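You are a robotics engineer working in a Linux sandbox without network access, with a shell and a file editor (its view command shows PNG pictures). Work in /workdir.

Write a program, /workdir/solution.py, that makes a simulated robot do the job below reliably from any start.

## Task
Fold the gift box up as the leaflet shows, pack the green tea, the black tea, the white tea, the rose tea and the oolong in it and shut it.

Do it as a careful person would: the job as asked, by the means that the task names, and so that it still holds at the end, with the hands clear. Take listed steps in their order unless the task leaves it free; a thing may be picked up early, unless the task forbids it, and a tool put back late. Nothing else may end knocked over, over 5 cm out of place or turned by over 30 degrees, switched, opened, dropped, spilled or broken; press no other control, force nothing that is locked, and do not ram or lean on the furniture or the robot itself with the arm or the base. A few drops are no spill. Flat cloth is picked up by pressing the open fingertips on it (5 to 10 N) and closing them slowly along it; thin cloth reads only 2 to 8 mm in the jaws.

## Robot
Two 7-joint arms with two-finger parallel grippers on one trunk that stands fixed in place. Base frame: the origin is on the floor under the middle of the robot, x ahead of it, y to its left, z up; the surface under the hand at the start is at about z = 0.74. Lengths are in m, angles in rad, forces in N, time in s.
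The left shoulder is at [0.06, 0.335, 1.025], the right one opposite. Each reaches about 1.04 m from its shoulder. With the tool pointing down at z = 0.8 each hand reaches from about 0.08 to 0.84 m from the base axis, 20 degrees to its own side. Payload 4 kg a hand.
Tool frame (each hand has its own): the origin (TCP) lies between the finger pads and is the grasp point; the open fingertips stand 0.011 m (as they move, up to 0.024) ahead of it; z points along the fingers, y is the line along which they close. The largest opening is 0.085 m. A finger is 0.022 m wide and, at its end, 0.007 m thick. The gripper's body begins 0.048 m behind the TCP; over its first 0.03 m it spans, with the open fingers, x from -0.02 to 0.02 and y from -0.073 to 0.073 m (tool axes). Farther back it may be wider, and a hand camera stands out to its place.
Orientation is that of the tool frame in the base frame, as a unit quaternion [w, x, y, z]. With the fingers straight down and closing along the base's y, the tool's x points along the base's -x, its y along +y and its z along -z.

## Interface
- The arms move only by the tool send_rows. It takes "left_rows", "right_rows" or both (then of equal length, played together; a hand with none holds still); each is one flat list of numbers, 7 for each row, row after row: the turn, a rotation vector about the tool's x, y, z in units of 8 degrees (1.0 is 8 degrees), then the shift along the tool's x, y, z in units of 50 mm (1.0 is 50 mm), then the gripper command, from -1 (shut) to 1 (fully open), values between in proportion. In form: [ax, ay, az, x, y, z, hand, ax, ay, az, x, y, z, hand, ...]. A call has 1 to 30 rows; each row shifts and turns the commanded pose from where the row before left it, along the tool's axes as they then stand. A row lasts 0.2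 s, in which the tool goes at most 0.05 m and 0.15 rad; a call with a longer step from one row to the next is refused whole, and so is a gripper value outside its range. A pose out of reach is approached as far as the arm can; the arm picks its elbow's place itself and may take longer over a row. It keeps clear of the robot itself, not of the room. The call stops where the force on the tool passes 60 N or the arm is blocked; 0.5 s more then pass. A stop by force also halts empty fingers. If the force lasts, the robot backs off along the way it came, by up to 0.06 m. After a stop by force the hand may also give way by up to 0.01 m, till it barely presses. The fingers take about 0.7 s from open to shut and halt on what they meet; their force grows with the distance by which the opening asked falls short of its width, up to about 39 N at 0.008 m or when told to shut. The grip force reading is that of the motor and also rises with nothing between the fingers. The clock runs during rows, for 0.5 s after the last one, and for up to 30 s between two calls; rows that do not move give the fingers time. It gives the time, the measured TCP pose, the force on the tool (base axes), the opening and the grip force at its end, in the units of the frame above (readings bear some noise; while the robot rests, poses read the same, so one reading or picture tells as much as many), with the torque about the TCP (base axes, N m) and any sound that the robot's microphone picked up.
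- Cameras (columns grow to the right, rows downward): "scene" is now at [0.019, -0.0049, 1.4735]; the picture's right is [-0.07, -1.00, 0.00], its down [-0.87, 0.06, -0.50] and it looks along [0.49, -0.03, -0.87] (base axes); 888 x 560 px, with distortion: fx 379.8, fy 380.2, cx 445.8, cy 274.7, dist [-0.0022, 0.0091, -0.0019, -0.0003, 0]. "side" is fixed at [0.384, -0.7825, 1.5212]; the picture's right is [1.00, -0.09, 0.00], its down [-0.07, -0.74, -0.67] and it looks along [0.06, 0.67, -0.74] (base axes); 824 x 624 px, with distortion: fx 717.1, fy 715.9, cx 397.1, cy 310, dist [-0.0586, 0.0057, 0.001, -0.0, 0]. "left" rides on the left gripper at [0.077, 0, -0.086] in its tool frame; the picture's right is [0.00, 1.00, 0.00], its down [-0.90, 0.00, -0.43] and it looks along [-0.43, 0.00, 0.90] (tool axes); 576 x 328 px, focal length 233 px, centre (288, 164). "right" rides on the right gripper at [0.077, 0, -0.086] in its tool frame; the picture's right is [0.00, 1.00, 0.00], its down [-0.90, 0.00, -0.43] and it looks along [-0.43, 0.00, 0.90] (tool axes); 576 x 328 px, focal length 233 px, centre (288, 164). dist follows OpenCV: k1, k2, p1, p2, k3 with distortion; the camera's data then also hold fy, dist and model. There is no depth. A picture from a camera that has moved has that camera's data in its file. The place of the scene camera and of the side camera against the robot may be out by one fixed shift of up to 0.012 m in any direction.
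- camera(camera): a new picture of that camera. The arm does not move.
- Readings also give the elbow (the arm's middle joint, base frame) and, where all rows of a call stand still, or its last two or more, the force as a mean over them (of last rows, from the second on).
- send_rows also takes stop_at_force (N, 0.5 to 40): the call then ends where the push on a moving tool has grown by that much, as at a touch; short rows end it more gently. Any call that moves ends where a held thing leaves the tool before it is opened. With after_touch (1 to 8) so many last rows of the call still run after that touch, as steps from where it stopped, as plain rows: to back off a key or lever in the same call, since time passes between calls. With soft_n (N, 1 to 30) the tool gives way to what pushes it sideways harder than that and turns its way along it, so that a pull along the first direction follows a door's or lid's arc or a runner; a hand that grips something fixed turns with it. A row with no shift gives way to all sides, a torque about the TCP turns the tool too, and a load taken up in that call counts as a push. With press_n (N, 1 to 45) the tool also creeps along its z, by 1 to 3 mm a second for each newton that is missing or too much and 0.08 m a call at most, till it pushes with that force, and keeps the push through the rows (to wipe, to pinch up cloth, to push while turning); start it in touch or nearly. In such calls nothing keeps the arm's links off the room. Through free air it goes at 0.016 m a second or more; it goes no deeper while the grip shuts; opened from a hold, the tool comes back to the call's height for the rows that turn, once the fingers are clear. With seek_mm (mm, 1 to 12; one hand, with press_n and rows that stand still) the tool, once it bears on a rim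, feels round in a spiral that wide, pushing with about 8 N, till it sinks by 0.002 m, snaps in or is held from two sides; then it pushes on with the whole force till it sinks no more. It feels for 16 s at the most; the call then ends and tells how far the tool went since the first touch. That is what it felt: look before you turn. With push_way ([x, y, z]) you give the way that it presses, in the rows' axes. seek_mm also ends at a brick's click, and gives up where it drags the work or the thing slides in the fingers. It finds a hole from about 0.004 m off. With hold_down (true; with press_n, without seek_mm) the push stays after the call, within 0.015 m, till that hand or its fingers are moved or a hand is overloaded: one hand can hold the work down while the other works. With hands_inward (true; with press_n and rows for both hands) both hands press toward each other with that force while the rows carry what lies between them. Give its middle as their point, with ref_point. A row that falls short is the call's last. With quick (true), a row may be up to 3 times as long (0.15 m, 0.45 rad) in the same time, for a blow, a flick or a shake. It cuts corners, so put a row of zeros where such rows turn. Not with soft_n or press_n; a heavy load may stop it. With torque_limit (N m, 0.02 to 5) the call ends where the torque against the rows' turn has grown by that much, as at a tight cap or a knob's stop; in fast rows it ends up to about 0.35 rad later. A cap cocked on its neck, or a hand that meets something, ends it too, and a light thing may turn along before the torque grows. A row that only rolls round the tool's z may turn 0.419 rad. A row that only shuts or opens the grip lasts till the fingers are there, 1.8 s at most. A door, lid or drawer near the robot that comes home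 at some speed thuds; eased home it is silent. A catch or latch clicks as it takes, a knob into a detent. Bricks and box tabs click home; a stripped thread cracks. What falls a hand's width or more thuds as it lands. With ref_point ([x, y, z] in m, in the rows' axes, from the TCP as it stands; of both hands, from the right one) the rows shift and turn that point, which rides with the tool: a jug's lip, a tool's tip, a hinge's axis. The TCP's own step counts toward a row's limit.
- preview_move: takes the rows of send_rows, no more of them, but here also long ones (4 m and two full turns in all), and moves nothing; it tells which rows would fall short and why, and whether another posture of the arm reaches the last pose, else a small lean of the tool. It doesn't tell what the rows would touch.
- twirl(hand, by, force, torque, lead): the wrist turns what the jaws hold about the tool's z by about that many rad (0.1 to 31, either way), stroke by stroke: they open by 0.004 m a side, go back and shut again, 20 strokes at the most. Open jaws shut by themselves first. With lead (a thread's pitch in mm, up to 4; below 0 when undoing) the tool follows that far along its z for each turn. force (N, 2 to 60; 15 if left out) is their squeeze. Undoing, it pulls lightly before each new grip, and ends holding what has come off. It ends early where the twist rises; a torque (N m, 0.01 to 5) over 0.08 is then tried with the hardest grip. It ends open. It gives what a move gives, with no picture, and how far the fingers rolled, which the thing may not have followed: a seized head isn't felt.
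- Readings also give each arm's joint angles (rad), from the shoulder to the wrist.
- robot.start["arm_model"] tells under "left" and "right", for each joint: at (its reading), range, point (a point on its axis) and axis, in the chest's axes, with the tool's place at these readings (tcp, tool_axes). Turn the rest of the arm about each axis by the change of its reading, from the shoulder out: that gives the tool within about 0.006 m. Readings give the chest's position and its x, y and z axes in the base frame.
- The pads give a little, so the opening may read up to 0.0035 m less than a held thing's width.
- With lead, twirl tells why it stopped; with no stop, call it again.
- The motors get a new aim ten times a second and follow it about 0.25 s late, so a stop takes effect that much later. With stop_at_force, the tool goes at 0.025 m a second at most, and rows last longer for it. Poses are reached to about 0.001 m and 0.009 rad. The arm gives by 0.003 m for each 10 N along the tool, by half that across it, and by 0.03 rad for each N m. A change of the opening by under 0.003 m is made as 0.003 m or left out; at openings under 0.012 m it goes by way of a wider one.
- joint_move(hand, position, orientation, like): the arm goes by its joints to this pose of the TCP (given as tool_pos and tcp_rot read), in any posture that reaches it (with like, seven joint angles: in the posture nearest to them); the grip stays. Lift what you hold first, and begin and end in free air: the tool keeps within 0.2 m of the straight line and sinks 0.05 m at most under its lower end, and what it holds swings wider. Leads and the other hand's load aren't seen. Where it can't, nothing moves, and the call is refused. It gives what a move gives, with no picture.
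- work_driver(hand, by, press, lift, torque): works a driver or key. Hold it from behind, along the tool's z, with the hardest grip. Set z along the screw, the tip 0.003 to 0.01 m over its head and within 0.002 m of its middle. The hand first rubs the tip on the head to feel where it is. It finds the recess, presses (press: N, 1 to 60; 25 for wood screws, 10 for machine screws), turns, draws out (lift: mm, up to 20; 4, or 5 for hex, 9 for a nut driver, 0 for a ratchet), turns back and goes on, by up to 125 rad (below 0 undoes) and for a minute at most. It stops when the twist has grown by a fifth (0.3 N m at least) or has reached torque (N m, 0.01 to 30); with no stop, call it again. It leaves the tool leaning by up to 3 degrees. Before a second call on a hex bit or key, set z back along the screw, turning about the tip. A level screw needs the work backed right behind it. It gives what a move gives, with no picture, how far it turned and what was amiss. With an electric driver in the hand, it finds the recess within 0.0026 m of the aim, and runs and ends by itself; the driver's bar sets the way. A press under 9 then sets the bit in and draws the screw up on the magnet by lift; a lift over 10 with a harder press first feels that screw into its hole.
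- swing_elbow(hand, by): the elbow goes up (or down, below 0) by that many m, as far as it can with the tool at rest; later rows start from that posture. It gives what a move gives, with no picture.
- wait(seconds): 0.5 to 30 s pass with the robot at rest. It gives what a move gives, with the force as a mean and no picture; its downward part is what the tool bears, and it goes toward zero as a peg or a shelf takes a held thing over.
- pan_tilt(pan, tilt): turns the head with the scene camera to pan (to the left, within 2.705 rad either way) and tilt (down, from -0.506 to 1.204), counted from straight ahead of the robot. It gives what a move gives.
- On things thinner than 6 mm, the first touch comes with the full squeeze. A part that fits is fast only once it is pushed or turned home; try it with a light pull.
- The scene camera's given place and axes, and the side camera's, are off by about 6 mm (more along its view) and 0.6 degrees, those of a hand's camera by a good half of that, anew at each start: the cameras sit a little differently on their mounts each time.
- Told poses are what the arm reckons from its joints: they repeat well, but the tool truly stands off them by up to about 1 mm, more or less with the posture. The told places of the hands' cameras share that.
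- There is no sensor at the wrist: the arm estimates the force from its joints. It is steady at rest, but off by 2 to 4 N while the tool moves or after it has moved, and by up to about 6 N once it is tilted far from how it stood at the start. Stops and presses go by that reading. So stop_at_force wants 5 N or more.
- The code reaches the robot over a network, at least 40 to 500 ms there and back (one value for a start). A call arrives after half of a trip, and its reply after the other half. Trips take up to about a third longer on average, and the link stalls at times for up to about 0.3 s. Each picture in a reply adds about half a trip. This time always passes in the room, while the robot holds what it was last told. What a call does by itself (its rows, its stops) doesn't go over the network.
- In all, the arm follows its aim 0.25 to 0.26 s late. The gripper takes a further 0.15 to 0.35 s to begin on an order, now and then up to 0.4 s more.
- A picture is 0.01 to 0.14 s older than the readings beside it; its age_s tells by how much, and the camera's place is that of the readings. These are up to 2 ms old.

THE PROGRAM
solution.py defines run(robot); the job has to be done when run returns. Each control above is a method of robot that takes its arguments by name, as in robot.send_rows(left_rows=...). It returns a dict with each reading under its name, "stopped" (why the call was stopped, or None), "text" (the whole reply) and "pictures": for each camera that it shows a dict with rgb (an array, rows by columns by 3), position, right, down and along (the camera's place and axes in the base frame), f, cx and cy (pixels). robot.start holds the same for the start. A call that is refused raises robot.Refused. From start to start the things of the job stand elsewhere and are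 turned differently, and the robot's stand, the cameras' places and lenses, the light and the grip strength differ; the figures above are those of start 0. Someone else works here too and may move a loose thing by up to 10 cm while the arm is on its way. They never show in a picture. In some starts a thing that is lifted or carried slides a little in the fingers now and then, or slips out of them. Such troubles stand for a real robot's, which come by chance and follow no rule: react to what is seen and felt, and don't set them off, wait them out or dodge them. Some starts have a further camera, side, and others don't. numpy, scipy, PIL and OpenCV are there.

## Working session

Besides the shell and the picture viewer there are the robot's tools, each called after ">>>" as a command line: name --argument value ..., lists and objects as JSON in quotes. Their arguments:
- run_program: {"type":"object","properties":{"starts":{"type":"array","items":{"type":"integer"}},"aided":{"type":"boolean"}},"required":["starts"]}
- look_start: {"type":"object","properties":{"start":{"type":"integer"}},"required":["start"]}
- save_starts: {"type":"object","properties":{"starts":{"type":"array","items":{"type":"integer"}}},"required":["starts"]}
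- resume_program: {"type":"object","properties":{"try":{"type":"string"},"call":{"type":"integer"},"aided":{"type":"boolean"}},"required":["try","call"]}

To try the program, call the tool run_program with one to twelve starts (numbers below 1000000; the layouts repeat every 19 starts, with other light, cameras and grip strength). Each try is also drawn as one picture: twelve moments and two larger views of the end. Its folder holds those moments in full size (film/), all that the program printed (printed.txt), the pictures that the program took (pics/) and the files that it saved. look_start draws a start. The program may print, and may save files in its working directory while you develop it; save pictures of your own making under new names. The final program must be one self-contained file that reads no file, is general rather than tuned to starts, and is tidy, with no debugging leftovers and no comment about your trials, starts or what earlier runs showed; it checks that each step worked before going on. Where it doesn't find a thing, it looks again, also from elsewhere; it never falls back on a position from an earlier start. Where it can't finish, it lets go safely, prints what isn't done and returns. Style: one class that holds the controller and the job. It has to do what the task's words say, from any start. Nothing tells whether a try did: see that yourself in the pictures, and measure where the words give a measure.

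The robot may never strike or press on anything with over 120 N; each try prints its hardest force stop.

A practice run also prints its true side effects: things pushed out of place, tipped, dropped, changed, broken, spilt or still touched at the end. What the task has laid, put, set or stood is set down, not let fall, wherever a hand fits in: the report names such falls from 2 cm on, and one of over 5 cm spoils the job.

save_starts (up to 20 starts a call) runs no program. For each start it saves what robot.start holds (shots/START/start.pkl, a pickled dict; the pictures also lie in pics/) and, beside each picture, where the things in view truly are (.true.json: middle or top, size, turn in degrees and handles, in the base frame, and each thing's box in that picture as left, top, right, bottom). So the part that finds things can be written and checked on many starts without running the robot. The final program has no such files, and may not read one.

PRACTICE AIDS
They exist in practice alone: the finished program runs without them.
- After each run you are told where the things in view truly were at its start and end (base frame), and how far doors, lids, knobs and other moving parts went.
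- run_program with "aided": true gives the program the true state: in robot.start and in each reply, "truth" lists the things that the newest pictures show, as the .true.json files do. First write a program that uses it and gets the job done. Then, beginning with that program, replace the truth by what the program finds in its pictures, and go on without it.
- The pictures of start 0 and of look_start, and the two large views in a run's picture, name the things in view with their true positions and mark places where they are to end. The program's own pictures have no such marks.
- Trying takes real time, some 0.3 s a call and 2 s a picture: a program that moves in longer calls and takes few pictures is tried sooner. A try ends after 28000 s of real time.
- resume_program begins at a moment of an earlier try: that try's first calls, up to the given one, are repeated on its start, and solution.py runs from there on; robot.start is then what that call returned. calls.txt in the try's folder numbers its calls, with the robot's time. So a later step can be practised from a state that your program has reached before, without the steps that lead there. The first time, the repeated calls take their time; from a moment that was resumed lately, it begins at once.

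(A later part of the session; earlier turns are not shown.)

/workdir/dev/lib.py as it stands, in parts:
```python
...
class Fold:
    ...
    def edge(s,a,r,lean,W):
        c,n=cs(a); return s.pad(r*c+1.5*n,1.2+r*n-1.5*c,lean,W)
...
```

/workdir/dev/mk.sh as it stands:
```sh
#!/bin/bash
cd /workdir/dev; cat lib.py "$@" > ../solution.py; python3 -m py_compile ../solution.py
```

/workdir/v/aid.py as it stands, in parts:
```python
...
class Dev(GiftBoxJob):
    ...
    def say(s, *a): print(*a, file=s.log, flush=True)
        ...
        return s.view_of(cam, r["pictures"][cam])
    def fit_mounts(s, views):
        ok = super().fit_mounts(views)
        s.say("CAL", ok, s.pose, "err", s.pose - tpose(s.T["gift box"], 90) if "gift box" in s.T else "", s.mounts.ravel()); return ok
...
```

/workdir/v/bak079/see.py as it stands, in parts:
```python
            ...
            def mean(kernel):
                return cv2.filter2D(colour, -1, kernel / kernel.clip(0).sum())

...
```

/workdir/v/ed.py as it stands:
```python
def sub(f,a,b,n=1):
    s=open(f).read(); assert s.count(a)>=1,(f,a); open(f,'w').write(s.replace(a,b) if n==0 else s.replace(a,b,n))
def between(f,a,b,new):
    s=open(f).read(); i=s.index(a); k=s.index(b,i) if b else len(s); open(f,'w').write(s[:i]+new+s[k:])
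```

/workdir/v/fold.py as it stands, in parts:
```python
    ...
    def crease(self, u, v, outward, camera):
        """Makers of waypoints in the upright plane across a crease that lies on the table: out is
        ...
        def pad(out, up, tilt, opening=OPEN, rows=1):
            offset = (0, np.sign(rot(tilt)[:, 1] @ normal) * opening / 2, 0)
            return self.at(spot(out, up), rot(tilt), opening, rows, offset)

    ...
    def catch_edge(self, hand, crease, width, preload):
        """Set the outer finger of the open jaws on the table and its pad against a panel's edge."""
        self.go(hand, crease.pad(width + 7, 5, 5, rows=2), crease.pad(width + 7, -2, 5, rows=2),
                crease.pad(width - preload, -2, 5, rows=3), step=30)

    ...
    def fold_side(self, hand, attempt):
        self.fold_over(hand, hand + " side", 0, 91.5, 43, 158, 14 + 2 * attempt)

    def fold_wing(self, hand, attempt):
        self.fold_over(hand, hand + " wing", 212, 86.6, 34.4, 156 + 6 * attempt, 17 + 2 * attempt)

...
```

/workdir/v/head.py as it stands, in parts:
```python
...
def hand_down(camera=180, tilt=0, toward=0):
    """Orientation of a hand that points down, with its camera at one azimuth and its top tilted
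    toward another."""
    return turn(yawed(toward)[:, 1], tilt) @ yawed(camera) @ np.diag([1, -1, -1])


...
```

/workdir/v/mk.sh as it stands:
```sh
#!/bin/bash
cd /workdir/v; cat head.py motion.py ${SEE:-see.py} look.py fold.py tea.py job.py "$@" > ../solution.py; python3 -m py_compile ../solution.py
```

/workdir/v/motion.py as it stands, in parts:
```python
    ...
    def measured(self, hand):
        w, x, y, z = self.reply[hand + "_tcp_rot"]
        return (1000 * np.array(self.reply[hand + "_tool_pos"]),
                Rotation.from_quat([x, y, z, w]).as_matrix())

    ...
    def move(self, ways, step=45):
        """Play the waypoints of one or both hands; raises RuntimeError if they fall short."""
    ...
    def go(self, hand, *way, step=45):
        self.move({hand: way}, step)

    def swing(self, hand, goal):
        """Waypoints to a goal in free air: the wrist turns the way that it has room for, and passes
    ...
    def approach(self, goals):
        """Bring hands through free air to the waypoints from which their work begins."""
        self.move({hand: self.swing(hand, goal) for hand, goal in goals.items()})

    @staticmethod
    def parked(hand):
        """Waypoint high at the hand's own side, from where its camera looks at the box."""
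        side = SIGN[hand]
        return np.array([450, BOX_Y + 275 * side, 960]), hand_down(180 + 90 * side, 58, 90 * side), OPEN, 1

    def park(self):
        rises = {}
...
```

>>> run_program --starts '[2]' --aided true

```text
start 2: the program ran to its end; ended at 272 s after 113 calls; force stops 0; side effects: none; picture: runs/095_start2/film.png
truly, at the start (base frame, m): gift box middle [0.479, 0.016, 0.741], turned -94.0 degrees; green tea middle [0.466, 0.309, 0.748], turned 33.0 degrees; gift box inside top [0.481, 0.016, 0.743], turned -94.0 degrees; black tea middle [0.361, 0.317, 0.748], turned -75.0 degrees; white tea middle [0.653, 0.175, 0.748], turned -148.0 degrees; rose tea middle [0.448, -0.171, 0.748], turned 175.0 degrees; oolong middle [0.514, -0.195, 0.748], turned -10.0 degrees; gift box right side middle [0.471, -0.097, 0.741], turned to 0.0 degrees (shut 90.0, open 0.0); gift box right back ear middle [0.573, -0.104, 0.741], turned to 0.0 degrees (shut 90.0, open 0.0); gift box right front ear middle [0.366, -0.089, 0.741], turned to -0.0 degrees (shut 90.0, open 0.0); gift box right lid wing middle [0.675, -0.102, 0.741], turned to 0.0 degrees (shut 90.0, open 0.0); gift box left side middle [0.488, 0.129, 0.741], turned to 0.0 degrees (shut 90.0, open 0.0); gift box left front ear middle [0.383, 0.137, 0.741], turned to -0.0 degrees (shut 90.0, open 0.0); gift box back wall middle [0.582, 0.008, 0.741], turned to -0.0 degrees (shut 90.0, open 0.0); gift box left back ear middle [0.59, 0.121, 0.741], turned to 0.0 degrees (shut 90.0, open 0.0); gift box front wall middle [0.376, 0.024, 0.741], turned to -0.0 degrees (shut 90.0, open 0.0)
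truly, at the end (base frame, m): gift box middle [0.479, 0.016, 0.741], turned -94.0 degrees; green tea middle [0.466, 0.309, 0.748], turned 33.0 degrees; gift box inside top [0.481, 0.016, 0.743], turned -94.0 degrees; black tea middle [0.361, 0.317, 0.748], turned -75.0 degrees; white tea middle [0.653, 0.175, 0.748], turned -148.0 degrees; rose tea middle [0.448, -0.171, 0.748], turned 175.0 degrees; oolong middle [0.514, -0.195, 0.748], turned -10.0 degrees; gift box left side middle [0.488, 0.129, 0.741], turned to 0.0 degrees (shut 90.0, open 0.0); gift box left front ear middle [0.383, 0.137, 0.741], turned to -0.0 degrees (shut 90.0, open 0.0); gift box left back ear middle [0.59, 0.121, 0.741], turned to 0.0 degrees (shut 90.0, open 0.0); gift box front wall middle [0.376, 0.024, 0.741], turned to -0.0 degrees (shut 90.0, open 0.0); gift box wall top middle [0.351, 0.026, 0.741], turned to -0.0 degrees (shut 90.0, open 0.0); gift box inner wall middle [0.327, 0.027, 0.741], turned to -0.0 degrees (shut 90.0, open 0.0); gift box right side middle [0.471, -0.097, 0.741], turned to 0.0 degrees (shut 90.0, open 0.0); gift box right front ear middle [0.366, -0.089, 0.741], turned to -0.0 degrees (shut 90.0, open 0.0); gift box right back ear middle [0.573, -0.104, 0.741], turned to 0.0 degrees (shut 90.0, open 0.0)
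truly, parts that move: gift box right side turns from 90 (shut) to 0 (open) degrees: 0 at the start, 0 to 0 on the way, 0 at the end; gift box right back ear turns from 90 (shut) to 0 (open) degrees: 0 at the start, 0 to 0 on the way, 0 at the end; gift box right front ear turns from 90 (shut) to 0 (open) degrees: -0 at the start, -0 to -0 on the way, -0 at the end; gift box right lid wing turns from 90 (shut) to 0 (open) degrees: 0 at the start, 0 to 0 on the way, 0 at the end; gift box left side turns from 90 (shut) to 0 (open) degrees: 0 at the start, 0 to 0 on the way, 0 at the end; gift box left front ear turns from 90 (shut) to 0 (open) degrees: -0 at the start, -0 to -0 on the way, -0 at the end; gift box back wall turns from 90 (shut) to 0 (open) degrees: -0 at the start, -0 to -0 on the way, -0 at the end; gift box left back ear turns from 90 (shut) to 0 (open) degrees: 0 at the start, 0 to 0 on the way, 0 at the end
park l [-0.2  1.2 -0.1] [ 0. -2. -2.] r [-0.1  0.2  0.2] [-1.  2.  2.]
park3 l [-1.1  1.   0.7] [-1. -0.  1.] r [0.4 0.7 0.4] [-3.  0.  1.]
park3 l [-1.5  0.2  0.9] [0. 2. 2.] r [0.3 0.4 0.3] [-2.  1.  1.]
park3 l [-1.   1.5  0.8] [ 1.  1. -0.] r [0.7 0.6 0. ] [-2. -2.  3.]
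park3 l [-2.3  1.7  1.3] [-0.  1.  2.] r [0.1 0.6 0.3] [ 1.  1. -1.]
park3 l [-2.8  2.4  2.4] [2. 0. 2.] r [0.4 0.8 0.4] [ 1.  1. -0.]
park3 l [-3.   2.7  2.4] [1. 1. 1.] r [0.  0.8 0. ] [-0.  3.  0.]
park3 l [-3.3  2.3  2.2] [ 2. -3.  2.] r [ 0.   0.8 -0.3] [-3. -1.  0.]
park3 l [-3.5  2.6  2.2] [ 2.  1. -0.] r [0.2 0.9 0.1] [-0.  0.  1.]
park2 l [-3.7  2.7  2.5] [ 0. -2.  4.] r [ 0.6  1.2 -0.1] [1. 3. 1.]
park2 l [-3.3  2.8  1.7] [-0. -0.  3.] r [ 0.1  1.  -0.7] [-2. -1.  1.]
park2 l [-4.6  3.2  2.1] [-2.  0.  0.] r [0.2 1.1 0.1] [-2. -3.  1.]
park2 l [-3.8  3.2  2.5] [-0. -2.  2.] r [ 0.6  0.7 -0.3] [1. 2. 1.]
park2 l [-3.8  2.6  2. ] [-1.  1.  2.] r [ 0.2  1.2 -0.4] [ 0.  2. -0.]
park2 l [-4.3  2.5  3.1] [-1. -1.  0.] r [0.1 0.6 0.2] [-2.  0. -2.]
park2 l [-3.8  2.4  2.6] [0. 1. 1.] r [ 0.2  1.2 -0.3] [1. 1. 3.]
park2 l [-4.3  2.5  2.5] [ 2. -3.  2.] r [-0.1  1.1  0.1] [-1. -1. -0.]
```

```bash
cd /workdir && cat > /tmp/probe.py <<'EOF'

def run(robot):
    j = Dev(robot)
    j.park()
    j.approach({"left": (np.array([500, 200, 950.0]), hand_down(), 85, 1)})
    for k in (3, 0):
        for v in (0.004, 0.006, 0.014, 0.016, 0.0249, 0.104, 0.106):
            n = 30 if v < 0.1 else 20
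            p, R = j.measured("left")
            row = [0] * 6 + [1]; row[k] = v
            j.reply = robot.send_rows(left_rows=row * n)
            q, Q = j.measured("left")
            got = ((q - p) @ R)[0] / 50 / n if k == 3 else Rotation.from_matrix(R.T @ Q).as_rotvec(degrees=True)[0] / 8 / n
            print(k, v, round(got, 4))
            row[k] = -v
            j.reply = robot.send_rows(left_rows=row * n)
EOF
v/mk.sh aid.py /tmp/probe.py
```

```text
(no output)
```

>>> run_program --starts '[2]' --aided true

```text
start 2: the program ran to its end; ended at 180 s after 30 calls; force stops 0; side effects: none; picture: runs/096_start2/film.png
truly, at the start (base frame, m): gift box middle [0.479, 0.016, 0.741], turned -94.0 degrees; green tea middle [0.466, 0.309, 0.748], turned 33.0 degrees; gift box inside top [0.481, 0.016, 0.743], turned -94.0 degrees; black tea middle [0.361, 0.317, 0.748], turned -75.0 degrees; white tea middle [0.653, 0.175, 0.748], turned -148.0 degrees; rose tea middle [0.448, -0.171, 0.748], turned 175.0 degrees; oolong middle [0.514, -0.195, 0.748], turned -10.0 degrees; gift box right side middle [0.471, -0.097, 0.741], turned to 0.0 degrees (shut 90.0, open 0.0); gift box right back ear middle [0.573, -0.104, 0.741], turned to 0.0 degrees (shut 90.0, open 0.0); gift box right front ear middle [0.366, -0.089, 0.741], turned to -0.0 degrees (shut 90.0, open 0.0); gift box right lid wing middle [0.675, -0.102, 0.741], turned to 0.0 degrees (shut 90.0, open 0.0); gift box left side middle [0.488, 0.129, 0.741], turned to 0.0 degrees (shut 90.0, open 0.0); gift box left front ear middle [0.383, 0.137, 0.741], turned to -0.0 degrees (shut 90.0, open 0.0); gift box back wall middle [0.582, 0.008, 0.741], turned to -0.0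 degrees (shut 90.0, open 0.0); gift box left back ear middle [0.59, 0.121, 0.741], turned to 0.0 degrees (shut 90.0, open 0.0); gift box front wall middle [0.376, 0.024, 0.741], turned to -0.0 degrees (shut 90.0, open 0.0)
truly, at the end (base frame, m): gift box middle [0.479, 0.016, 0.741], turned -94.0 degrees; green tea middle [0.466, 0.309, 0.748], turned 33.0 degrees; gift box inside top [0.481, 0.016, 0.743], turned -94.0 degrees; black tea middle [0.361, 0.317, 0.748], turned -75.0 degrees; white tea middle [0.653, 0.175, 0.748], turned -148.0 degrees; rose tea middle [0.448, -0.171, 0.748], turned 175.0 degrees; oolong middle [0.514, -0.195, 0.748], turned -10.0 degrees; gift box left side middle [0.488, 0.129, 0.741], turned to 0.0 degrees (shut 90.0, open 0.0); gift box left back ear middle [0.59, 0.121, 0.741], turned to 0.0 degrees (shut 90.0, open 0.0); gift box left front ear middle [0.383, 0.137, 0.741], turned to -0.0 degrees (shut 90.0, open 0.0); gift box back wall middle [0.582, 0.008, 0.741], turned to -0.0 degrees (shut 90.0, open 0.0); gift box left lid wing middle [0.69, 0.104, 0.741], turned to 0.0 degrees (shut 90.0, open 0.0); gift box front wall middle [0.376, 0.024, 0.741], turned to -0.0 degrees (shut 90.0, open 0.0); gift box wall top middle [0.351, 0.026, 0.741], turned to -0.0 degrees (shut 90.0, open 0.0); gift box right side middle [0.471, -0.097, 0.741], turned to 0.0 degrees (shut 90.0, open 0.0); gift box inner wall middle [0.327, 0.027, 0.741], turned to -0.0 degrees (shut 90.0, open 0.0)
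truly, parts that move: gift box right side turns from 90 (shut) to 0 (open) degrees: 0 at the start, 0 to 0 on the way, 0 at the end; gift box right back ear turns from 90 (shut) to 0 (open) degrees: 0 at the start, 0 to 0 on the way, 0 at the end; gift box right front ear turns from 90 (shut) to 0 (open) degrees: -0 at the start, -0 to -0 on the way, -0 at the end; gift box right lid wing turns from 90 (shut) to 0 (open) degrees: 0 at the start, 0 to 0 on the way, 0 at the end; gift box left side turns from 90 (shut) to 0 (open) degrees: 0 at the start, 0 to 0 on the way, 0 at the end; gift box left front ear turns from 90 (shut) to 0 (open) degrees: -0 at the start, -0 to -0 on the way, -0 at the end; gift box back wall turns from 90 (shut) to 0 (open) degrees: -0 at the start, -0 to -0 on the way, -0 at the end; gift box left back ear turns from 90 (shut) to 0 (open) degrees: 0 at the start, 0 to 0 on the way, 0 at the end
3 0.004 0.0035
3 0.006 0.0059
3 0.014 0.0141
3 0.016 0.0161
3 0.0249 0.0239
3 0.104 0.1037
3 0.106 0.106
0 0.004 0.0038
0 0.006 0.0043
0 0.014 0.0119
0 0.016 0.0139
0 0.0249 0.0229
0 0.104 0.1014
0 0.106 0.105
```

```bash
cd /workdir && cat v/tea.py && grep -n "approach(\|catch_edge" v/*.py | grep -v "sol_0\|t[0-9]*.py\|proto"
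```

```text
    # ------------------------------------------------------------------ teas

    def in_box_frame(self, tea, pose=None):
        """(u, v) of a tea's pose, seen from the box or from another pose."""
        return seen_from(self.pose if pose is None else pose, (*tea[:2], TABLE))[:2]

    def in_the_way(self, tea, path, margin=0):
        """Whether a tea lies where the blank and the hands beside it pass on a path."""
        places = [self.in_box_frame(tea, pose) for pose in path]
        return any(-220 - margin < u < 360 + margin and abs(v) < 195 + margin for u, v in places)

    def is_packed(self, name):
        """Whether a tea lies flat in a slot, clear of where the lid's wings come down."""
        if name not in self.teas:
            return False
        tea = self.teas[name]
        return (np.linalg.norm(self.in_box_frame(tea) - SLOTS, axis=1).min() < 12
                and abs(wrapped(tea.yaw - self.pose[2], 90)) < 20 and tea.lie != "on edge"
                and np.abs(seen_from(self.pose, placed(tea, TEA_RIM))[:, 1]).max() < 83)

    def reaches(self, hand, waypoint):
        wrist = waypoint[0] - WRIST * waypoint[1][:, 2]
        return REACH[0] < np.linalg.norm(wrist - SHOULDER[hand]) < REACH[1]

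    def on_tea(self, frame, tilt, lift, opening, rows=1):
        """Waypoint with the jaws round a tea that is lifted so far off the table; the frame's yaw
        is the azimuth of the hand's camera."""
        place, rot, _, _ = self.at((0, 0, 7 + lift), hand_down(0, tilt), TEA_WIDTH, frame=frame)
        return place, rot, opening, rows

    def choose_grip(self, hand, name):
        """(frame, tilt, opening) of the grip on a tea that leaves the hand the most room."""
        x, y, yaw, lie, _ = self.teas[name]
        high = LIES[lie][0] - TEA_HEIGHT
        things = [self.rim_points(self.state())[0]]
        things += [placed(tea, TEA_RIM) for other, tea in self.teas.items() if other != name]
        things = np.vstack(things)
        grips = []
        for quarter in range(-1, 3):
            azimuth = 180 + 90 * SIGN[hand] * (1 + quarter) + wrapped(yaw, 90)
            if SIGN[hand] * (azimuth - 180) < -10 or (lie == "on edge" and abs(wrapped(azimuth - yaw, 180)) > 45):
                continue
            for tilt in (0, 12, -12, 22, -22):
                frame = (x, y, azimuth)
                if not all(self.reaches(hand, self.on_tea(frame, tilt, high + lift, 0)) for lift in (0, 70)):
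                    continue
                place, rot, _, _ = self.on_tea(frame, tilt, high, 0)
                side, gap, ahead = ((things - place) @ rot).T
                height = finger_length(TEA_WIDTH) - ahead
                for opening in (64, 54):
                    room = np.max([
                        side - np.interp(height, (38, 45, 100, 105), (11, 14, 20, 99)),
                        -side - np.interp(height, (38, 45, 100, 105), (11, 14, 20, 56)),
                        abs(gap) - np.interp(height, (0, 35, 42), (opening / 2 + 8, opening / 2 + 13, 75)),
                        -4 * height], axis=0).min()
                    score = min(room, 10) - abs(quarter) - abs(tilt) / 8 - (64 - opening) / 4
                    grips.append((score, frame, tilt, opening))
        if not grips:
            raise RuntimeError(f"the {name} is out of reach")
        return max(grips, key=lambda grip: grip[0])[1:]

    def holds_tea(self, hand):
        return self.opening(hand) < TEA_WIDTH + 4 and self.reply[hand + "_grip_force"] > 8

    def move_tea(self, hand, name, route):
        """Pick a tea up and set it down flat; route gives its (frame, lift) on the way and at the
        end from the frame in which it is gripped."""
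        frame, tilt, opening = self.choose_grip(hand, name)
        lie, grip, tip = self.teas[name].lie, TEA_WIDTH - 4, 0

        def jaws(frame, lift, opening, rows=1, lean=0):
            return self.on_tea(frame, tilt + lean, LIES[lie][0] - TEA_HEIGHT + lift, opening, rows)

        self.approach({hand: jaws(frame, 120, opening)})
        for lift in (65, 19):
            self.go(hand, jaws(frame, lift, opening, 2), step=25)
            frame = self.sight_tea(hand, name, frame)
        if lie == "on edge":    # grip it clear of the side that it has tumbled over, and tip it at the end
            u, v = self.in_box_frame(frame)
            frame = (*placed(self.pose, (u, v + 5 * np.sign(v * (abs(v) - 91.5)), 0))[:2], frame[2])
            tip = 35 if tilt < 0 else -35
        floor = 2 * HALF * self.is_inside(frame)
        self.go(hand, jaws(frame, 19, opening), jaws(frame, floor, opening, 2))
        if self.measured(hand)[0][2] > self.aim[hand][0][2] + 5:
            raise RuntimeError(f"a finger has landed on something beside the {name}")
        self.go(hand, jaws(frame, floor, grip, 5))
        if not self.holds_tea(hand):
            self.empty.append(self.teas.pop(name)[:2])
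            raise RuntimeError(f"the jaws have missed the {name}")
        *way, (goal, floor) = route(frame)
        self.carrying = True
        del self.teas[name]
        try:
            self.go(hand, *(jaws(spot, lift, grip) for spot, lift in way), step=30)
            self.go(hand, jaws(goal, floor + 6, grip, 1, tip), jaws(goal, floor - 0.3, grip, 2, tip), step=15)
        finally:
            self.dropped[name] = self.measured(hand)[0][:2]
            self.carrying = False
        self.go(hand, jaws(goal, floor, 51, 4, tip), jaws(goal, 70, 51, 1, tip), step=25)
        if lie == "face up":
            del self.dropped[name]

    def is_inside(self, tea):
        u, v = self.in_box_frame(tea)
        return abs(u) < 80 and abs(v) < 90

    def set_aside(self, name, path):
        """Carry a tea to the nearest free place that is out of the way."""
        tea = self.teas[name]
        others = [other[:2] for key, other in self.teas.items() if key != name]
        spots = [np.array([x, y], float) for x in range(int(self.table_edge) + 70, 660, 15)
                 for y in range(-450, 451, 15)]
        hand = "left" if self.in_box_frame(tea)[1] > 0 else "right"
        spots = [spot for spot in spots if not self.in_the_way(spot, path, 20)
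                 and self.in_box_frame(spot, path[-1])[1] * SIGN[hand] > 0
                 and dist(spot, SHOULDER[hand][:2]) > 310 and all(dist(spot, other) > 85 for other in others)]
        if not spots:
            raise RuntimeError(f"there is no free place for the {name}")
        spot = min(spots, key=lambda spot: dist(spot, tea[:2]))

        def route(frame):
            goal = (*spot, frame[2])
            lift = 51 if self.is_inside(frame) else 24
            return [(frame, lift), (goal, lift), (goal, 0)]

        self.move_tea(hand, name, route)
        if tea.lie != "on edge":
            self.teas[name] = tea._replace(x=spot[0], y=spot[1])

    def pack_tea(self, name):
        """Carry a tea round to the box's side, low over its wall and down into a free slot."""
        if name not in self.teas:
            self.search_tea(name)
            if self.is_packed(name):
                return
        tea = self.teas[name]
        if tea.lie == "on edge":
            return self.set_aside(name, [self.pose])
        v = self.in_box_frame(tea)[1]
        hand = "left" if v > 0 else "right"
        others = [self.in_box_frame(other) for key, other in self.teas.items() if key != name]
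        free = [slot for slot in SLOTS if all(np.abs(other - slot).max() > 46 for other in others)]
        if not free:
            raise RuntimeError(f"there is no free place in the box for the {name}")
        # The middle is filled first, so that no tea is carried over another.
        slot = max(free, key=lambda slot: (slot[1] == 0, slot[1] * SIGN[hand]))

        def spot(u, v):
            return (*placed(self.pose, (u, v, 0))[:2], self.pose[2] + 180 + 90 * SIGN[hand])

        def route(frame):
            if self.is_inside(frame):
                way = [(frame, 26), (spot(*slot), 26)]
            else:
                lift = 24 if abs(v) > 150 else 51
                way = [(frame, lift), ((*spot(slot[0], 180 * SIGN[hand])[:2], frame[2]), lift),
                       (spot(slot[0], 180 * SIGN[hand]), lift), (spot(slot[0], 140 * SIGN[hand]), 51),
                       (spot(*slot), 51)]
            return way + [(spot(*slot), 2 * HALF)]

        self.move_tea(hand, name, route)

    # ------------------------------------------------------------------ placing the blank

    def slide_path(self):
        """Poses that lead the blank to its place without its reaching farther back than it has to."""
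        corners = [(u, v, 0) for _, outline in PANELS.values() for u, v in outline]
        path = np.linspace(self.pose, self.place, 9)
        back = np.array([placed(pose, corners)[:, 0].max() for pose in path])
        path[:, 0] -= np.maximum(0, back - max(back[0], back[-1]))
        return path

    def slide_blank(self, path):
        """Hold the flat blank lightly by its edges between a pad of each hand, and slide it along
        the path as far as they reach."""
        def pad(hand, grip, pose, gap, z, rows=1):
            side = SIGN[hand]
            return self.at((grip[0], side * (grip[1] + gap), z), hand_down(0, 14, 90 * side), 30, rows,
                           (0, -15 * side, 0), pose)

        def reach(grip):
            within = [all(self.reaches(hand, pad(hand, grip, pose, 9, z)) for hand in HANDS for z in (0, 50))
                      for pose in path]
            return (within + [False]).index(False)

        def both(stages, step):
            self.move({hand: [pad(hand, grip, *stage) for stage in stages] for hand in HANDS}, step)

        grip = max(EDGE_GRIPS, key=reach) if max(self.angle.values()) < 8 else WING_GRIP
        path = path[:reach(grip)]
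        if len(path) < 2:
            raise RuntimeError("the blank is out of reach")
        self.begin({hand: pad(hand, grip, path[0], 9, 50) for hand in HANDS})
        both([(path[0], 9, 5), (path[0], 9, -1.5, 2), (path[0], -4, -1.5, 3)], 25)
        self.pose = path[-1].copy()
        both([(pose, -4, -1.5) for pose in path[1:]], 15)
        both([(path[-1], 8, -1.5, 3), (path[-1], 8, 50)], 25)

v/aid.py:88:        j.approach({"right": j.at((-110, 0, 110), hand_down(180, 20, 180), 85)}); j.take("right")
v/aid0.py:62:        s.approach(goals); s.shoot("right" if "right" in goals else "left", "begin")
v/fold.py:27:    def catch_edge(self, hand, crease, width, preload):
v/fold.py:43:            self.catch_edge(hand, crease, width, preload)
v/fold.py:106:        self.catch_edge("right", crease, width, preload)
v/fold.py:225:        self.catch_edge("right", crease, width + 1, preload + 1)
v/fold.py:284:        self.approach({"right": (high[0] + (0, -190, 0), *high[1:])})
v/look.py:13:        self.approach({hand: (place, rot, OPEN, 1), OTHER[hand]: self.parked(OTHER[hand])})
v/look.py:94:        self.approach(goals)
v/motion.py:96:    def approach(self, goals):
v/motion.py:115:            self.approach({hand: self.parked(hand) for hand in HANDS})
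v/tea.py:74:        self.approach({hand: jaws(frame, 120, opening)})
```

```bash
cd /workdir/v && python3 - <<'EOF'
from ed import *
sub('motion.py', '''        self.move({hand: self.swing(hand, goal) for hand, goal in goals.items()})
''', '''        self.move({hand: self.swing(hand, goal) for hand, goal in goals.items()})
        for hand in goals:
            self.trim(hand)

    def trim(self, hand):
        """Draw the aim of a free hand halfway to its reading, since the sum of many rows drifts."""
        (place, rot, opening), (read_place, read_rot) = self.aim[hand], self.measured(hand)
        self.aim[hand] = ((place + read_place) / 2, Rotation.from_matrix([rot, read_rot]).mean().as_matrix(), opening)
''')
sub('motion.py', '''        self.aim[hand] = ((place + read_place) / 2, Rotation.from_matrix([rot, read_rot]).mean().as_matrix(), opening)
''', '''        rot = Rotation.from_matrix([rot, read_rot]).mean().as_matrix()
        self.aim[hand] = ((place + read_place) / 2, rot, opening)
''')
sub('fold.py', '''    def catch_edge(self, hand, crease, width, preload):
        """Set the outer finger of the open jaws on the table and its pad against a panel's edge."""
        self.go(hand, crease.pad(width + 7, 5, 5, rows=2), crease.pad(width + 7, -2, 5, rows=2),
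                crease.pad(width - preload, -2, 5, rows=3), step=30)

    def fold_over(self, hand, panel, u, v, width, top, preload):
''', '''    def catch_edge(self, hand, crease, width, preload, attempt):
        """Set the outer finger of the open jaws on the table, more firmly at each attempt, and its
        pad against a panel's edge."""
        low = -2 - attempt
        self.go(hand, crease.pad(width + 7, 5, 5, rows=2), crease.pad(width + 7, low, 5, rows=2),
                crease.pad(width - preload, low, 5, rows=3), step=30)

    def fold_over(self, hand, panel, u, v, width, top, preload, attempt):
''')
sub('fold.py', 'self.catch_edge(hand, crease, width, preload)', 'self.catch_edge(hand, crease, width, preload, attempt)')
sub('fold.py', 'self.catch_edge("right", crease, width, preload)', 'self.catch_edge("right", crease, width, preload, attempt)')
sub('fold.py', 'self.catch_edge("right", crease, width + 1, preload + 1)', 'self.catch_edge("right", crease, width + 1, preload + 1, attempt)')
sub('fold.py', '43, 158, 14 + 2 * attempt)', '43, 158, 14 + 2 * attempt, attempt)')
sub('fold.py', '156 + 6 * attempt, 17 + 2 * attempt)', '156 + 6 * attempt, 17 + 2 * attempt, attempt)')
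sub('aid.py', '    def fit_mounts(s, views):', '''    def trim(s, hand):
        p, R = s.measured(hand); a, Ra, _ = s.aim[hand]
        s.say("TRIM", hand[0], np.round(p - a, 1).tolist(), np.round(Rotation.from_matrix(R @ Ra.T).as_rotvec(degrees=True), 1).tolist()); super().trim(hand)
    def fit_mounts(s, views):''')
EOF
./mk.sh aid.py
```

```text
(no output)
```

>>> run_program --starts '[40,36,4,10]' --aided true

```text
start 40: the program ran to its end; ended at 849 s after 409 calls; force stops 0; side effects: none; picture: runs/097_start40/film.png
truly, at the start (base frame, m): gift box middle [0.479, 0.016, 0.741], turned -94.0 degrees; green tea middle [0.466, 0.309, 0.748], turned 33.0 degrees; gift box inside top [0.481, 0.016, 0.743], turned -94.0 degrees; black tea middle [0.361, 0.317, 0.748], turned -75.0 degrees; white tea middle [0.653, 0.175, 0.748], turned -148.0 degrees; rose tea middle [0.448, -0.171, 0.748], turned 175.0 degrees; oolong middle [0.514, -0.195, 0.748], turned -10.0 degrees; gift box right back ear middle [0.573, -0.104, 0.741], turned to 0.0 degrees (shut 90.0, open 0.0); gift box right side middle [0.471, -0.097, 0.741], turned to 0.0 degrees (shut 90.0, open 0.0); gift box right front ear middle [0.366, -0.089, 0.741], turned to -0.0 degrees (shut 90.0, open 0.0); gift box right lid wing middle [0.675, -0.102, 0.741], turned to 0.0 degrees (shut 90.0, open 0.0); gift box back wall middle [0.582, 0.008, 0.741], turned to -0.0 degrees (shut 90.0, open 0.0); gift box lid middle [0.68, 0.001, 0.741], turned to 0.0 degrees (shut 90.0, open 0.0); gift box front wall middle [0.376, 0.024, 0.741], turned to -0.0 degrees (shut 90.0, open 0.0); gift box left side middle [0.488, 0.129, 0.741], turned to 0.0 degrees (shut 90.0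, open 0.0); gift box wall top middle [0.351, 0.026, 0.741], turned to -0.0 degrees (shut 90.0, open 0.0)
truly, at the end (base frame, m): gift box middle [0.418, -0.056, 0.741], turned -90.0 degrees; green tea middle [0.421, -0.056, 0.751], turned 0.0 degrees; gift box inside top [0.42, -0.056, 0.743], turned -90.0 degrees; black tea middle [0.453, -0.004, 0.751], turned -90.0 degrees; white tea middle [0.39, -0.001, 0.751], turned 180.0 degrees; rose tea middle [0.452, -0.11, 0.751], turned -180.0 degrees; oolong middle [0.389, -0.109, 0.751], turned 0.0 degrees; gift box wall top middle [0.34, -0.056, 0.785], turned to 89.4 degrees (shut 90.0, open 0.0); gift box lid flap middle [0.348, -0.056, 0.768], turned to 86.5 degrees (shut 90.0, open 0.0); gift box front wall middle [0.336, -0.056, 0.763], turned to 89.3 degrees (shut 90.0, open 0.0); gift box inner wall middle [0.343, -0.056, 0.763], turned to 89.7 degrees (shut 90.0, open 0.0); gift box right front ear middle [0.34, -0.121, 0.763], turned to 89.5 degrees (shut 90.0, open 0.0); gift box left front ear middle [0.339, 0.009, 0.763], turned to 89.5 degrees (shut 90.0, open 0.0); gift box lid middle [0.425, -0.056, 0.785], turned to 92.8 degrees (shut 90.0, open 0.0); gift box right lid wing middle [0.423, -0.143, 0.768], turned to 88.0 degrees (shut 90.0, open 0.0); gift box left lid wing middle [0.422, 0.032, 0.768], turned to 87.7 degrees (shut 90.0, open 0.0)
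truly, parts that move: gift box right back ear turns from 90 (shut) to 0 (open) degrees: 0 at the start, -48.1 to 163.4 on the way, 89.3 at the end; gift box right side turns from 90 (shut) to 0 (open) degrees: 0 at the start, 0 to 151.7 on the way, 89.1 at the end; gift box right front ear turns from 90 (shut) to 0 (open) degrees: -0 at the start, -48.2 to 164.1 on the way, 89.5 at the end; gift box right lid wing turns from 90 (shut) to 0 (open) degrees: 0 at the start, 0 to 153.5 on the way, 88 at the end; gift box back wall turns from 90 (shut) to 0 (open) degrees: -0 at the start, -0.1 to 90.7 on the way, 87 at the end; gift box lid turns from 90 (shut) to 0 (open) degrees: 0 at the start, -0.1 to 92.8 on the way, 92.8 at the end; gift box front wall turns from 90 (shut) to 0 (open) degrees: -0 at the start, -0 to 90.7 on the way, 89.3 at the end; gift box left side turns from 90 (shut) to 0 (open) degrees: 0 at the start, 0 to 148.5 on the way, 89.1 at the end
The box is folded, packed and shut.
LOOK 407 840s q0.78 [418.3 -55.9   0.2] err[0.3 0.1 0.2] A=88 B=90 C=90 D=87 E=93 F=66 ls=87 lfe=93/90 lbe=90 lw=89 rs=88 rfe=90 rbe=91 rw=87 !white tea[ 81. -53. 180.] !rose tea[-68.  71. 270.]
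{'rw': 88, 'lw': 88, 'rs': 89, 'ls': 89, 'rbe': 89, 'lbe': 89, 'rfe': 90, 'lfe': 90, 'E': 93, 'B': 89, 'A': 89, 'F': 86, 'C': 90}

start 36: the program ran to its end; ended at 778 s after 429 calls; force stops 0; side effects: none; picture: runs/097_start36/film.png
truly, at the start (base frame, m): gift box middle [0.527, 0.014, 0.741], turned -114.0 degrees; green tea middle [0.423, 0.232, 0.748], turned 153.0 degrees; gift box inside top [0.528, 0.014, 0.743], turned -114.0 degrees; black tea middle [0.647, 0.2, 0.748], turned 10.0 degrees; white tea middle [0.309, 0.211, 0.748], turned 162.0 degrees; rose tea middle [0.318, -0.222, 0.748], turned 98.0 degrees; oolong middle [0.488, -0.233, 0.748], turned 134.0 degrees; gift box right back ear middle [0.574, -0.131, 0.741], turned to 0.0 degrees (shut 90.0, open 0.0); gift box left front ear middle [0.477, 0.161, 0.741], turned to -0.0 degrees (shut 90.0, open 0.0); gift box right side middle [0.48, -0.089, 0.741], turned to 0.0 degrees (shut 90.0, open 0.0); gift box right lid wing middle [0.67, -0.164, 0.741], turned to 0.0 degrees (shut 90.0, open 0.0); gift box left side middle [0.573, 0.117, 0.741], turned to 0.0 degrees (shut 90.0, open 0.0); gift box right front ear middle [0.384, -0.045, 0.741], turned to -0.0 degrees (shut 90.0, open 0.0); gift box back wall middle [0.621, -0.028, 0.741], turned to -0.0 degrees (shut 90.0, open 0.0); gift box inner wall middle [0.388, 0.077, 0.741], turned to 0.0 degrees (shut 90.0, open 0.0); gift box wall top middle [0.41, 0.067, 0.741], turned to -0.0 degrees (shut 90.0, open 0.0)
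truly, at the end (base frame, m): gift box middle [0.416, -0.054, 0.741], turned -90.0 degrees; green tea middle [0.42, -0.053, 0.751], turned -180.0 degrees; gift box inside top [0.418, -0.054, 0.743], turned -90.0 degrees; black tea middle [0.452, 0.0, 0.751], turned 0.0 degrees; white tea middle [0.388, 0.0, 0.751], turned -180.0 degrees; rose tea middle [0.452, -0.106, 0.751], turned 90.0 degrees; oolong middle [0.388, -0.107, 0.751], turned -180.0 degrees; gift box wall top middle [0.338, -0.054, 0.785], turned to 90.6 degrees (shut 90.0, open 0.0); gift box front wall middle [0.335, -0.054, 0.763], turned to 89.3 degrees (shut 90.0, open 0.0); gift box lid flap middle [0.346, -0.054, 0.767], turned to 86.5 degrees (shut 90.0, open 0.0); gift box inner wall middle [0.342, -0.054, 0.763], turned to 88.4 degrees (shut 90.0, open 0.0); gift box left front ear middle [0.338, 0.011, 0.763], turned to 89.5 degrees (shut 90.0, open 0.0); gift box right front ear middle [0.338, -0.118, 0.763], turned to 89.5 degrees (shut 90.0, open 0.0); gift box lid middle [0.424, -0.054, 0.784], turned to 92.9 degrees (shut 90.0, open 0.0); gift box right lid wing middle [0.421, -0.141, 0.768], turned to 89.4 degrees (shut 90.0, open 0.0); gift box left lid wing middle [0.421, 0.034, 0.768], turned to 88.2 degrees (shut 90.0, open 0.0)
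truly, parts that move: gift box right back ear turns from 90 (shut) to 0 (open) degrees: 0 at the start, -46.6 to 166.1 on the way, 89.7 at the end; gift box left front ear turns from 90 (shut) to 0 (open) degrees: -0 at the start, -51.9 to 169.8 on the way, 89.5 at the end; gift box right side turns from 90 (shut) to 0 (open) degrees: 0 at the start, -0.1 to 151.3 on the way, 89.5 at the end; gift box right lid wing turns from 90 (shut) to 0 (open) degrees: 0 at the start, 0 to 156 on the way, 89.4 at the end; gift box left side turns from 90 (shut) to 0 (open) degrees: 0 at the start, -0.1 to 152.8 on the way, 89.6 at the end; gift box right front ear turns from 90 (shut) to 0 (open) degrees: -0 at the start, -46.6 to 165.1 on the way, 89.5 at the end; gift box back wall turns from 90 (shut) to 0 (open) degrees: -0 at the start, -0.1 to 90.6 on the way, 87.1 at the end; gift box inner wall turns from 90 (shut) to 0 (open) degrees: 0 at the start, -0.1 to 108.1 on the way, 88.4 at the end
The box is folded, packed and shut.
LOOK 427 771s q0.85 [417.5 -52.4   0.2] err[1.5 1.6 0.2] A=87 B=90 C=90 D=87 E=93 F=62 ls=92 lfe=95/90 lbe=96/90 lw=90 rs=88 rfe=93/90 rbe=95/90 rw=88 !white tea[ 21. -60. 180.] !rose tea[47. 67.  0.]
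{'lw': 88, 'ls': 90, 'rw': 89, 'rs': 90, 'lbe': 90, 'rbe': 90, 'lfe': 90, 'rfe': 90, 'E': 93, 'B': 91, 'A': 89, 'F': 86, 'C': 88}

start 4: the program ran to its end; ended at 807 s after 400 calls; force stops 0; side effects: none; picture: runs/097_start4/film.png
truly, at the start (base frame, m): gift box middle [0.508, 0.051, 0.741], turned -83.0 degrees; green tea middle [0.543, 0.267, 0.748], turned -93.0 degrees; gift box inside top [0.509, 0.051, 0.743], turned -83.0 degrees; black tea middle [0.409, 0.375, 0.748], turned -32.0 degrees; white tea middle [0.403, 0.237, 0.748], turned 125.0 degrees; rose tea middle [0.423, -0.22, 0.748], turned 53.0 degrees; oolong middle [0.581, -0.403, 0.748], turned 62.0 degrees; gift box right side middle [0.522, -0.062, 0.741], turned to 0.0 degrees (shut 90.0, open 0.0); gift box right front ear middle [0.417, -0.075, 0.741], turned to -0.0 degrees (shut 90.0, open 0.0); gift box right back ear middle [0.624, -0.048, 0.741], turned to 0.0 degrees (shut 90.0, open 0.0); gift box left side middle [0.493, 0.163, 0.741], turned to 0.0 degrees (shut 90.0, open 0.0); gift box left back ear middle [0.595, 0.176, 0.741], turned to 0.0 degrees (shut 90.0, open 0.0); gift box left front ear middle [0.389, 0.149, 0.741], turned to -0.0 degrees (shut 90.0, open 0.0); gift box front wall middle [0.405, 0.037, 0.741], turned to -0.0 degrees (shut 90.0, open 0.0); gift box wall top middle [0.38, 0.034, 0.741], turned to -0.0 degrees (shut 90.0, open 0.0); gift box right lid wing middle [0.723, -0.026, 0.741], turned to 0.0 degrees (shut 90.0, open 0.0)
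truly, at the end (base frame, m): gift box middle [0.419, -0.055, 0.741], turned -90.0 degrees; green tea middle [0.423, -0.054, 0.751], turned -90.0 degrees; gift box inside top [0.421, -0.055, 0.743], turned -90.0 degrees; black tea middle [0.455, -0.001, 0.751], turned 0.0 degrees; white tea middle [0.392, -0.001, 0.751], turned 90.0 degrees; rose tea middle [0.456, -0.108, 0.751], turned 90.0 degrees; oolong middle [0.391, -0.108, 0.751], turned 90.0 degrees; gift box wall top middle [0.341, -0.055, 0.785], turned to 89.2 degrees (shut 90.0, open 0.0); gift box front wall middle [0.338, -0.055, 0.763], turned to 89.3 degrees (shut 90.0, open 0.0); gift box lid flap middle [0.349, -0.055, 0.767], turned to 86.3 degrees (shut 90.0, open 0.0); gift box inner wall middle [0.345, -0.055, 0.763], turned to 89.8 degrees (shut 90.0, open 0.0); gift box right front ear middle [0.341, -0.12, 0.763], turned to 89.5 degrees (shut 90.0, open 0.0); gift box left front ear middle [0.341, 0.01, 0.763], turned to 89.5 degrees (shut 90.0, open 0.0); gift box lid middle [0.427, -0.055, 0.784], turned to 93.1 degrees (shut 90.0, open 0.0); gift box right lid wing middle [0.424, -0.142, 0.768], turned to 89.0 degrees (shut 90.0, open 0.0); gift box right side middle [0.419, -0.147, 0.763], turned to 89.1 degrees (shut 90.0, open 0.0)
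truly, parts that move: gift box right side turns from 90 (shut) to 0 (open) degrees: 0 at the start, 0 to 153 on the way, 89.1 at the end; gift box right front ear turns from 90 (shut) to 0 (open) degrees: -0 at the start, -52.7 to 166.6 on the way, 89.5 at the end; gift box right back ear turns from 90 (shut) to 0 (open) degrees: 0 at the start, -52.7 to 164.2 on the way, 89.3 at the end; gift box left side turns from 90 (shut) to 0 (open) degrees: 0 at the start, 0 to 149.3 on the way, 89.1 at the end; gift box left back ear turns from 90 (shut) to 0 (open) degrees: 0 at the start, -38.6 to 166.2 on the way, 89.3 at the end; gift box left front ear turns from 90 (shut) to 0 (open) degrees: -0 at the start, -38.7 to 168.4 on the way, 89.5 at the end; gift box front wall turns from 90 (shut) to 0 (open) degrees: -0 at the start, -0 to 90.6 on the way, 89.3 at the end; gift box wall top turns from 90 (shut) to 0 (open) degrees: -0 at the start, -0.2 to 97.3 on the way, 89.2 at the end
pack the oolong: stopped in row 13 (right hand): the held thing left the tool; the commanded pose is now the measured one
The box is folded, packed and shut.
LOOK 398 793s q0.73 [420.4 -55.4   0.2] err[ 1.4 -0.4  0.2] A=87 B=90 C=90 D=88 E=92 F=128 ls=87 lfe=96/90 lbe=92/89 lw=87 rs=88 rfe=93/90 rbe=92 rw=88 !white tea[ 43. -26.   0.] !rose tea[-72.  69.   0.]
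{'lw': 88, 'rw': 89, 'rs': 89, 'ls': 89, 'rbe': 89, 'lbe': 89, 'rfe': 90, 'lfe': 90, 'E': 93, 'B': 89, 'A': 89, 'F': 86, 'C': 90}

start 10: the program ran to its end; ended at 715 s after 394 calls; force stops 0; side effects: none; picture: runs/097_start10/film.png
truly, at the start (base frame, m): gift box middle [0.394, -0.016, 0.741], turned -113.0 degrees; green tea middle [0.31, 0.222, 0.748], turned 122.0 degrees; gift box inside top [0.396, -0.016, 0.743], turned -113.0 degrees; black tea middle [0.645, 0.282, 0.748], turned -97.0 degrees; white tea middle [0.444, 0.392, 0.748], turned 11.0 degrees; rose tea middle [0.656, -0.258, 0.748], turned 167.0 degrees; oolong middle [0.42, -0.289, 0.748], turned 34.0 degrees; gift box left side middle [0.438, 0.089, 0.741], turned to 0.0 degrees (shut 90.0, open 0.0); gift box left front ear middle [0.341, 0.129, 0.741], turned to -0.0 degrees (shut 90.0, open 0.0); gift box right back ear middle [0.445, -0.16, 0.741], turned to 0.0 degrees (shut 90.0, open 0.0); gift box right side middle [0.35, -0.12, 0.741], turned to 0.0 degrees (shut 90.0, open 0.0); gift box left back ear middle [0.532, 0.049, 0.741], turned to 0.0 degrees (shut 90.0, open 0.0); gift box right lid wing middle [0.542, -0.19, 0.741], turned to 0.0 degrees (shut 90.0, open 0.0); gift box back wall middle [0.489, -0.056, 0.741], turned to -0.0 degrees (shut 90.0, open 0.0); gift box lid middle [0.58, -0.094, 0.741], turned to 0.0 degrees (shut 90.0, open 0.0); gift box right front ear middle [0.253, -0.079, 0.741], turned to -0.0 degrees (shut 90.0, open 0.0)
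truly, at the end (base frame, m): gift box middle [0.419, -0.054, 0.741], turned -90.0 degrees; green tea middle [0.423, -0.054, 0.751], turned 91.0 degrees; gift box inside top [0.42, -0.054, 0.743], turned -90.0 degrees; black tea middle [0.454, 0.0, 0.751], turned -90.0 degrees; rose tea middle [0.456, -0.107, 0.751], turned -179.0 degrees; oolong middle [0.391, -0.109, 0.751], turned 1.0 degrees; gift box wall top middle [0.34, -0.055, 0.785], turned to 89.6 degrees (shut 90.0, open 0.0); gift box front wall middle [0.337, -0.055, 0.763], turned to 89.3 degrees (shut 90.0, open 0.0); gift box lid flap middle [0.348, -0.055, 0.767], turned to 86.2 degrees (shut 90.0, open 0.0); gift box inner wall middle [0.344, -0.055, 0.763], turned to 89.4 degrees (shut 90.0, open 0.0); gift box right front ear middle [0.34, -0.119, 0.763], turned to 89.5 degrees (shut 90.0, open 0.0); gift box left front ear middle [0.34, 0.01, 0.763], turned to 89.5 degrees (shut 90.0, open 0.0); gift box lid middle [0.426, -0.054, 0.784], turned to 93.2 degrees (shut 90.0, open 0.0); gift box right lid wing middle [0.423, -0.142, 0.768], turned to 89.3 degrees (shut 90.0, open 0.0); gift box right side middle [0.419, -0.146, 0.763], turned to 89.1 degrees (shut 90.0, open 0.0); gift box left lid wing middle [0.423, 0.033, 0.768], turned to 88.8 degrees (shut 90.0, open 0.0)
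truly, parts that move: gift box left side turns from 90 (shut) to 0 (open) degrees: 0 at the start, 0 to 155.1 on the way, 89.1 at the end; gift box left front ear turns from 90 (shut) to 0 (open) degrees: -0 at the start, -60.1 to 172 on the way, 89.5 at the end; gift box right back ear turns from 90 (shut) to 0 (open) degrees: 0 at the start, -44.9 to 166.4 on the way, 89.3 at the end; gift box right side turns from 90 (shut) to 0 (open) degrees: 0 at the start, -0.1 to 150.9 on the way, 89.1 at the end; gift box left back ear turns from 90 (shut) to 0 (open) degrees: 0 at the start, -60.1 to 165.6 on the way, 89.3 at the end; gift box right lid wing turns from 90 (shut) to 0 (open) degrees: 0 at the start, 0 to 156.3 on the way, 89.3 at the end; gift box back wall turns from 90 (shut) to 0 (open) degrees: -0 at the start, -0.1 to 90.6 on the way, 87 at the end; gift box lid turns from 90 (shut) to 0 (open) degrees: 0 at the start, -0.1 to 93.2 on the way, 93.2 at the end
The box is folded, packed and shut.
LOOK 392 707s q0.80 [419.8 -55.7   0.3] err[ 0.8 -1.7  0.3] A=87 B=90 C=90 D=88 E=92 F=128 ls=90 lfe=96/90 lbe=96/89 lw=88 rs=87 rfe=95/90 rbe=95/89 rw=88 !rose tea[-71.  32. 269.]
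{'lw': 89, 'rw': 89, 'ls': 89, 'rs': 89, 'lbe': 89, 'rbe': 89, 'rfe': 90, 'lfe': 90, 'E': 93, 'D': 87, 'B': 90, 'A': 89, 'F': 86, 'C': 89}
```

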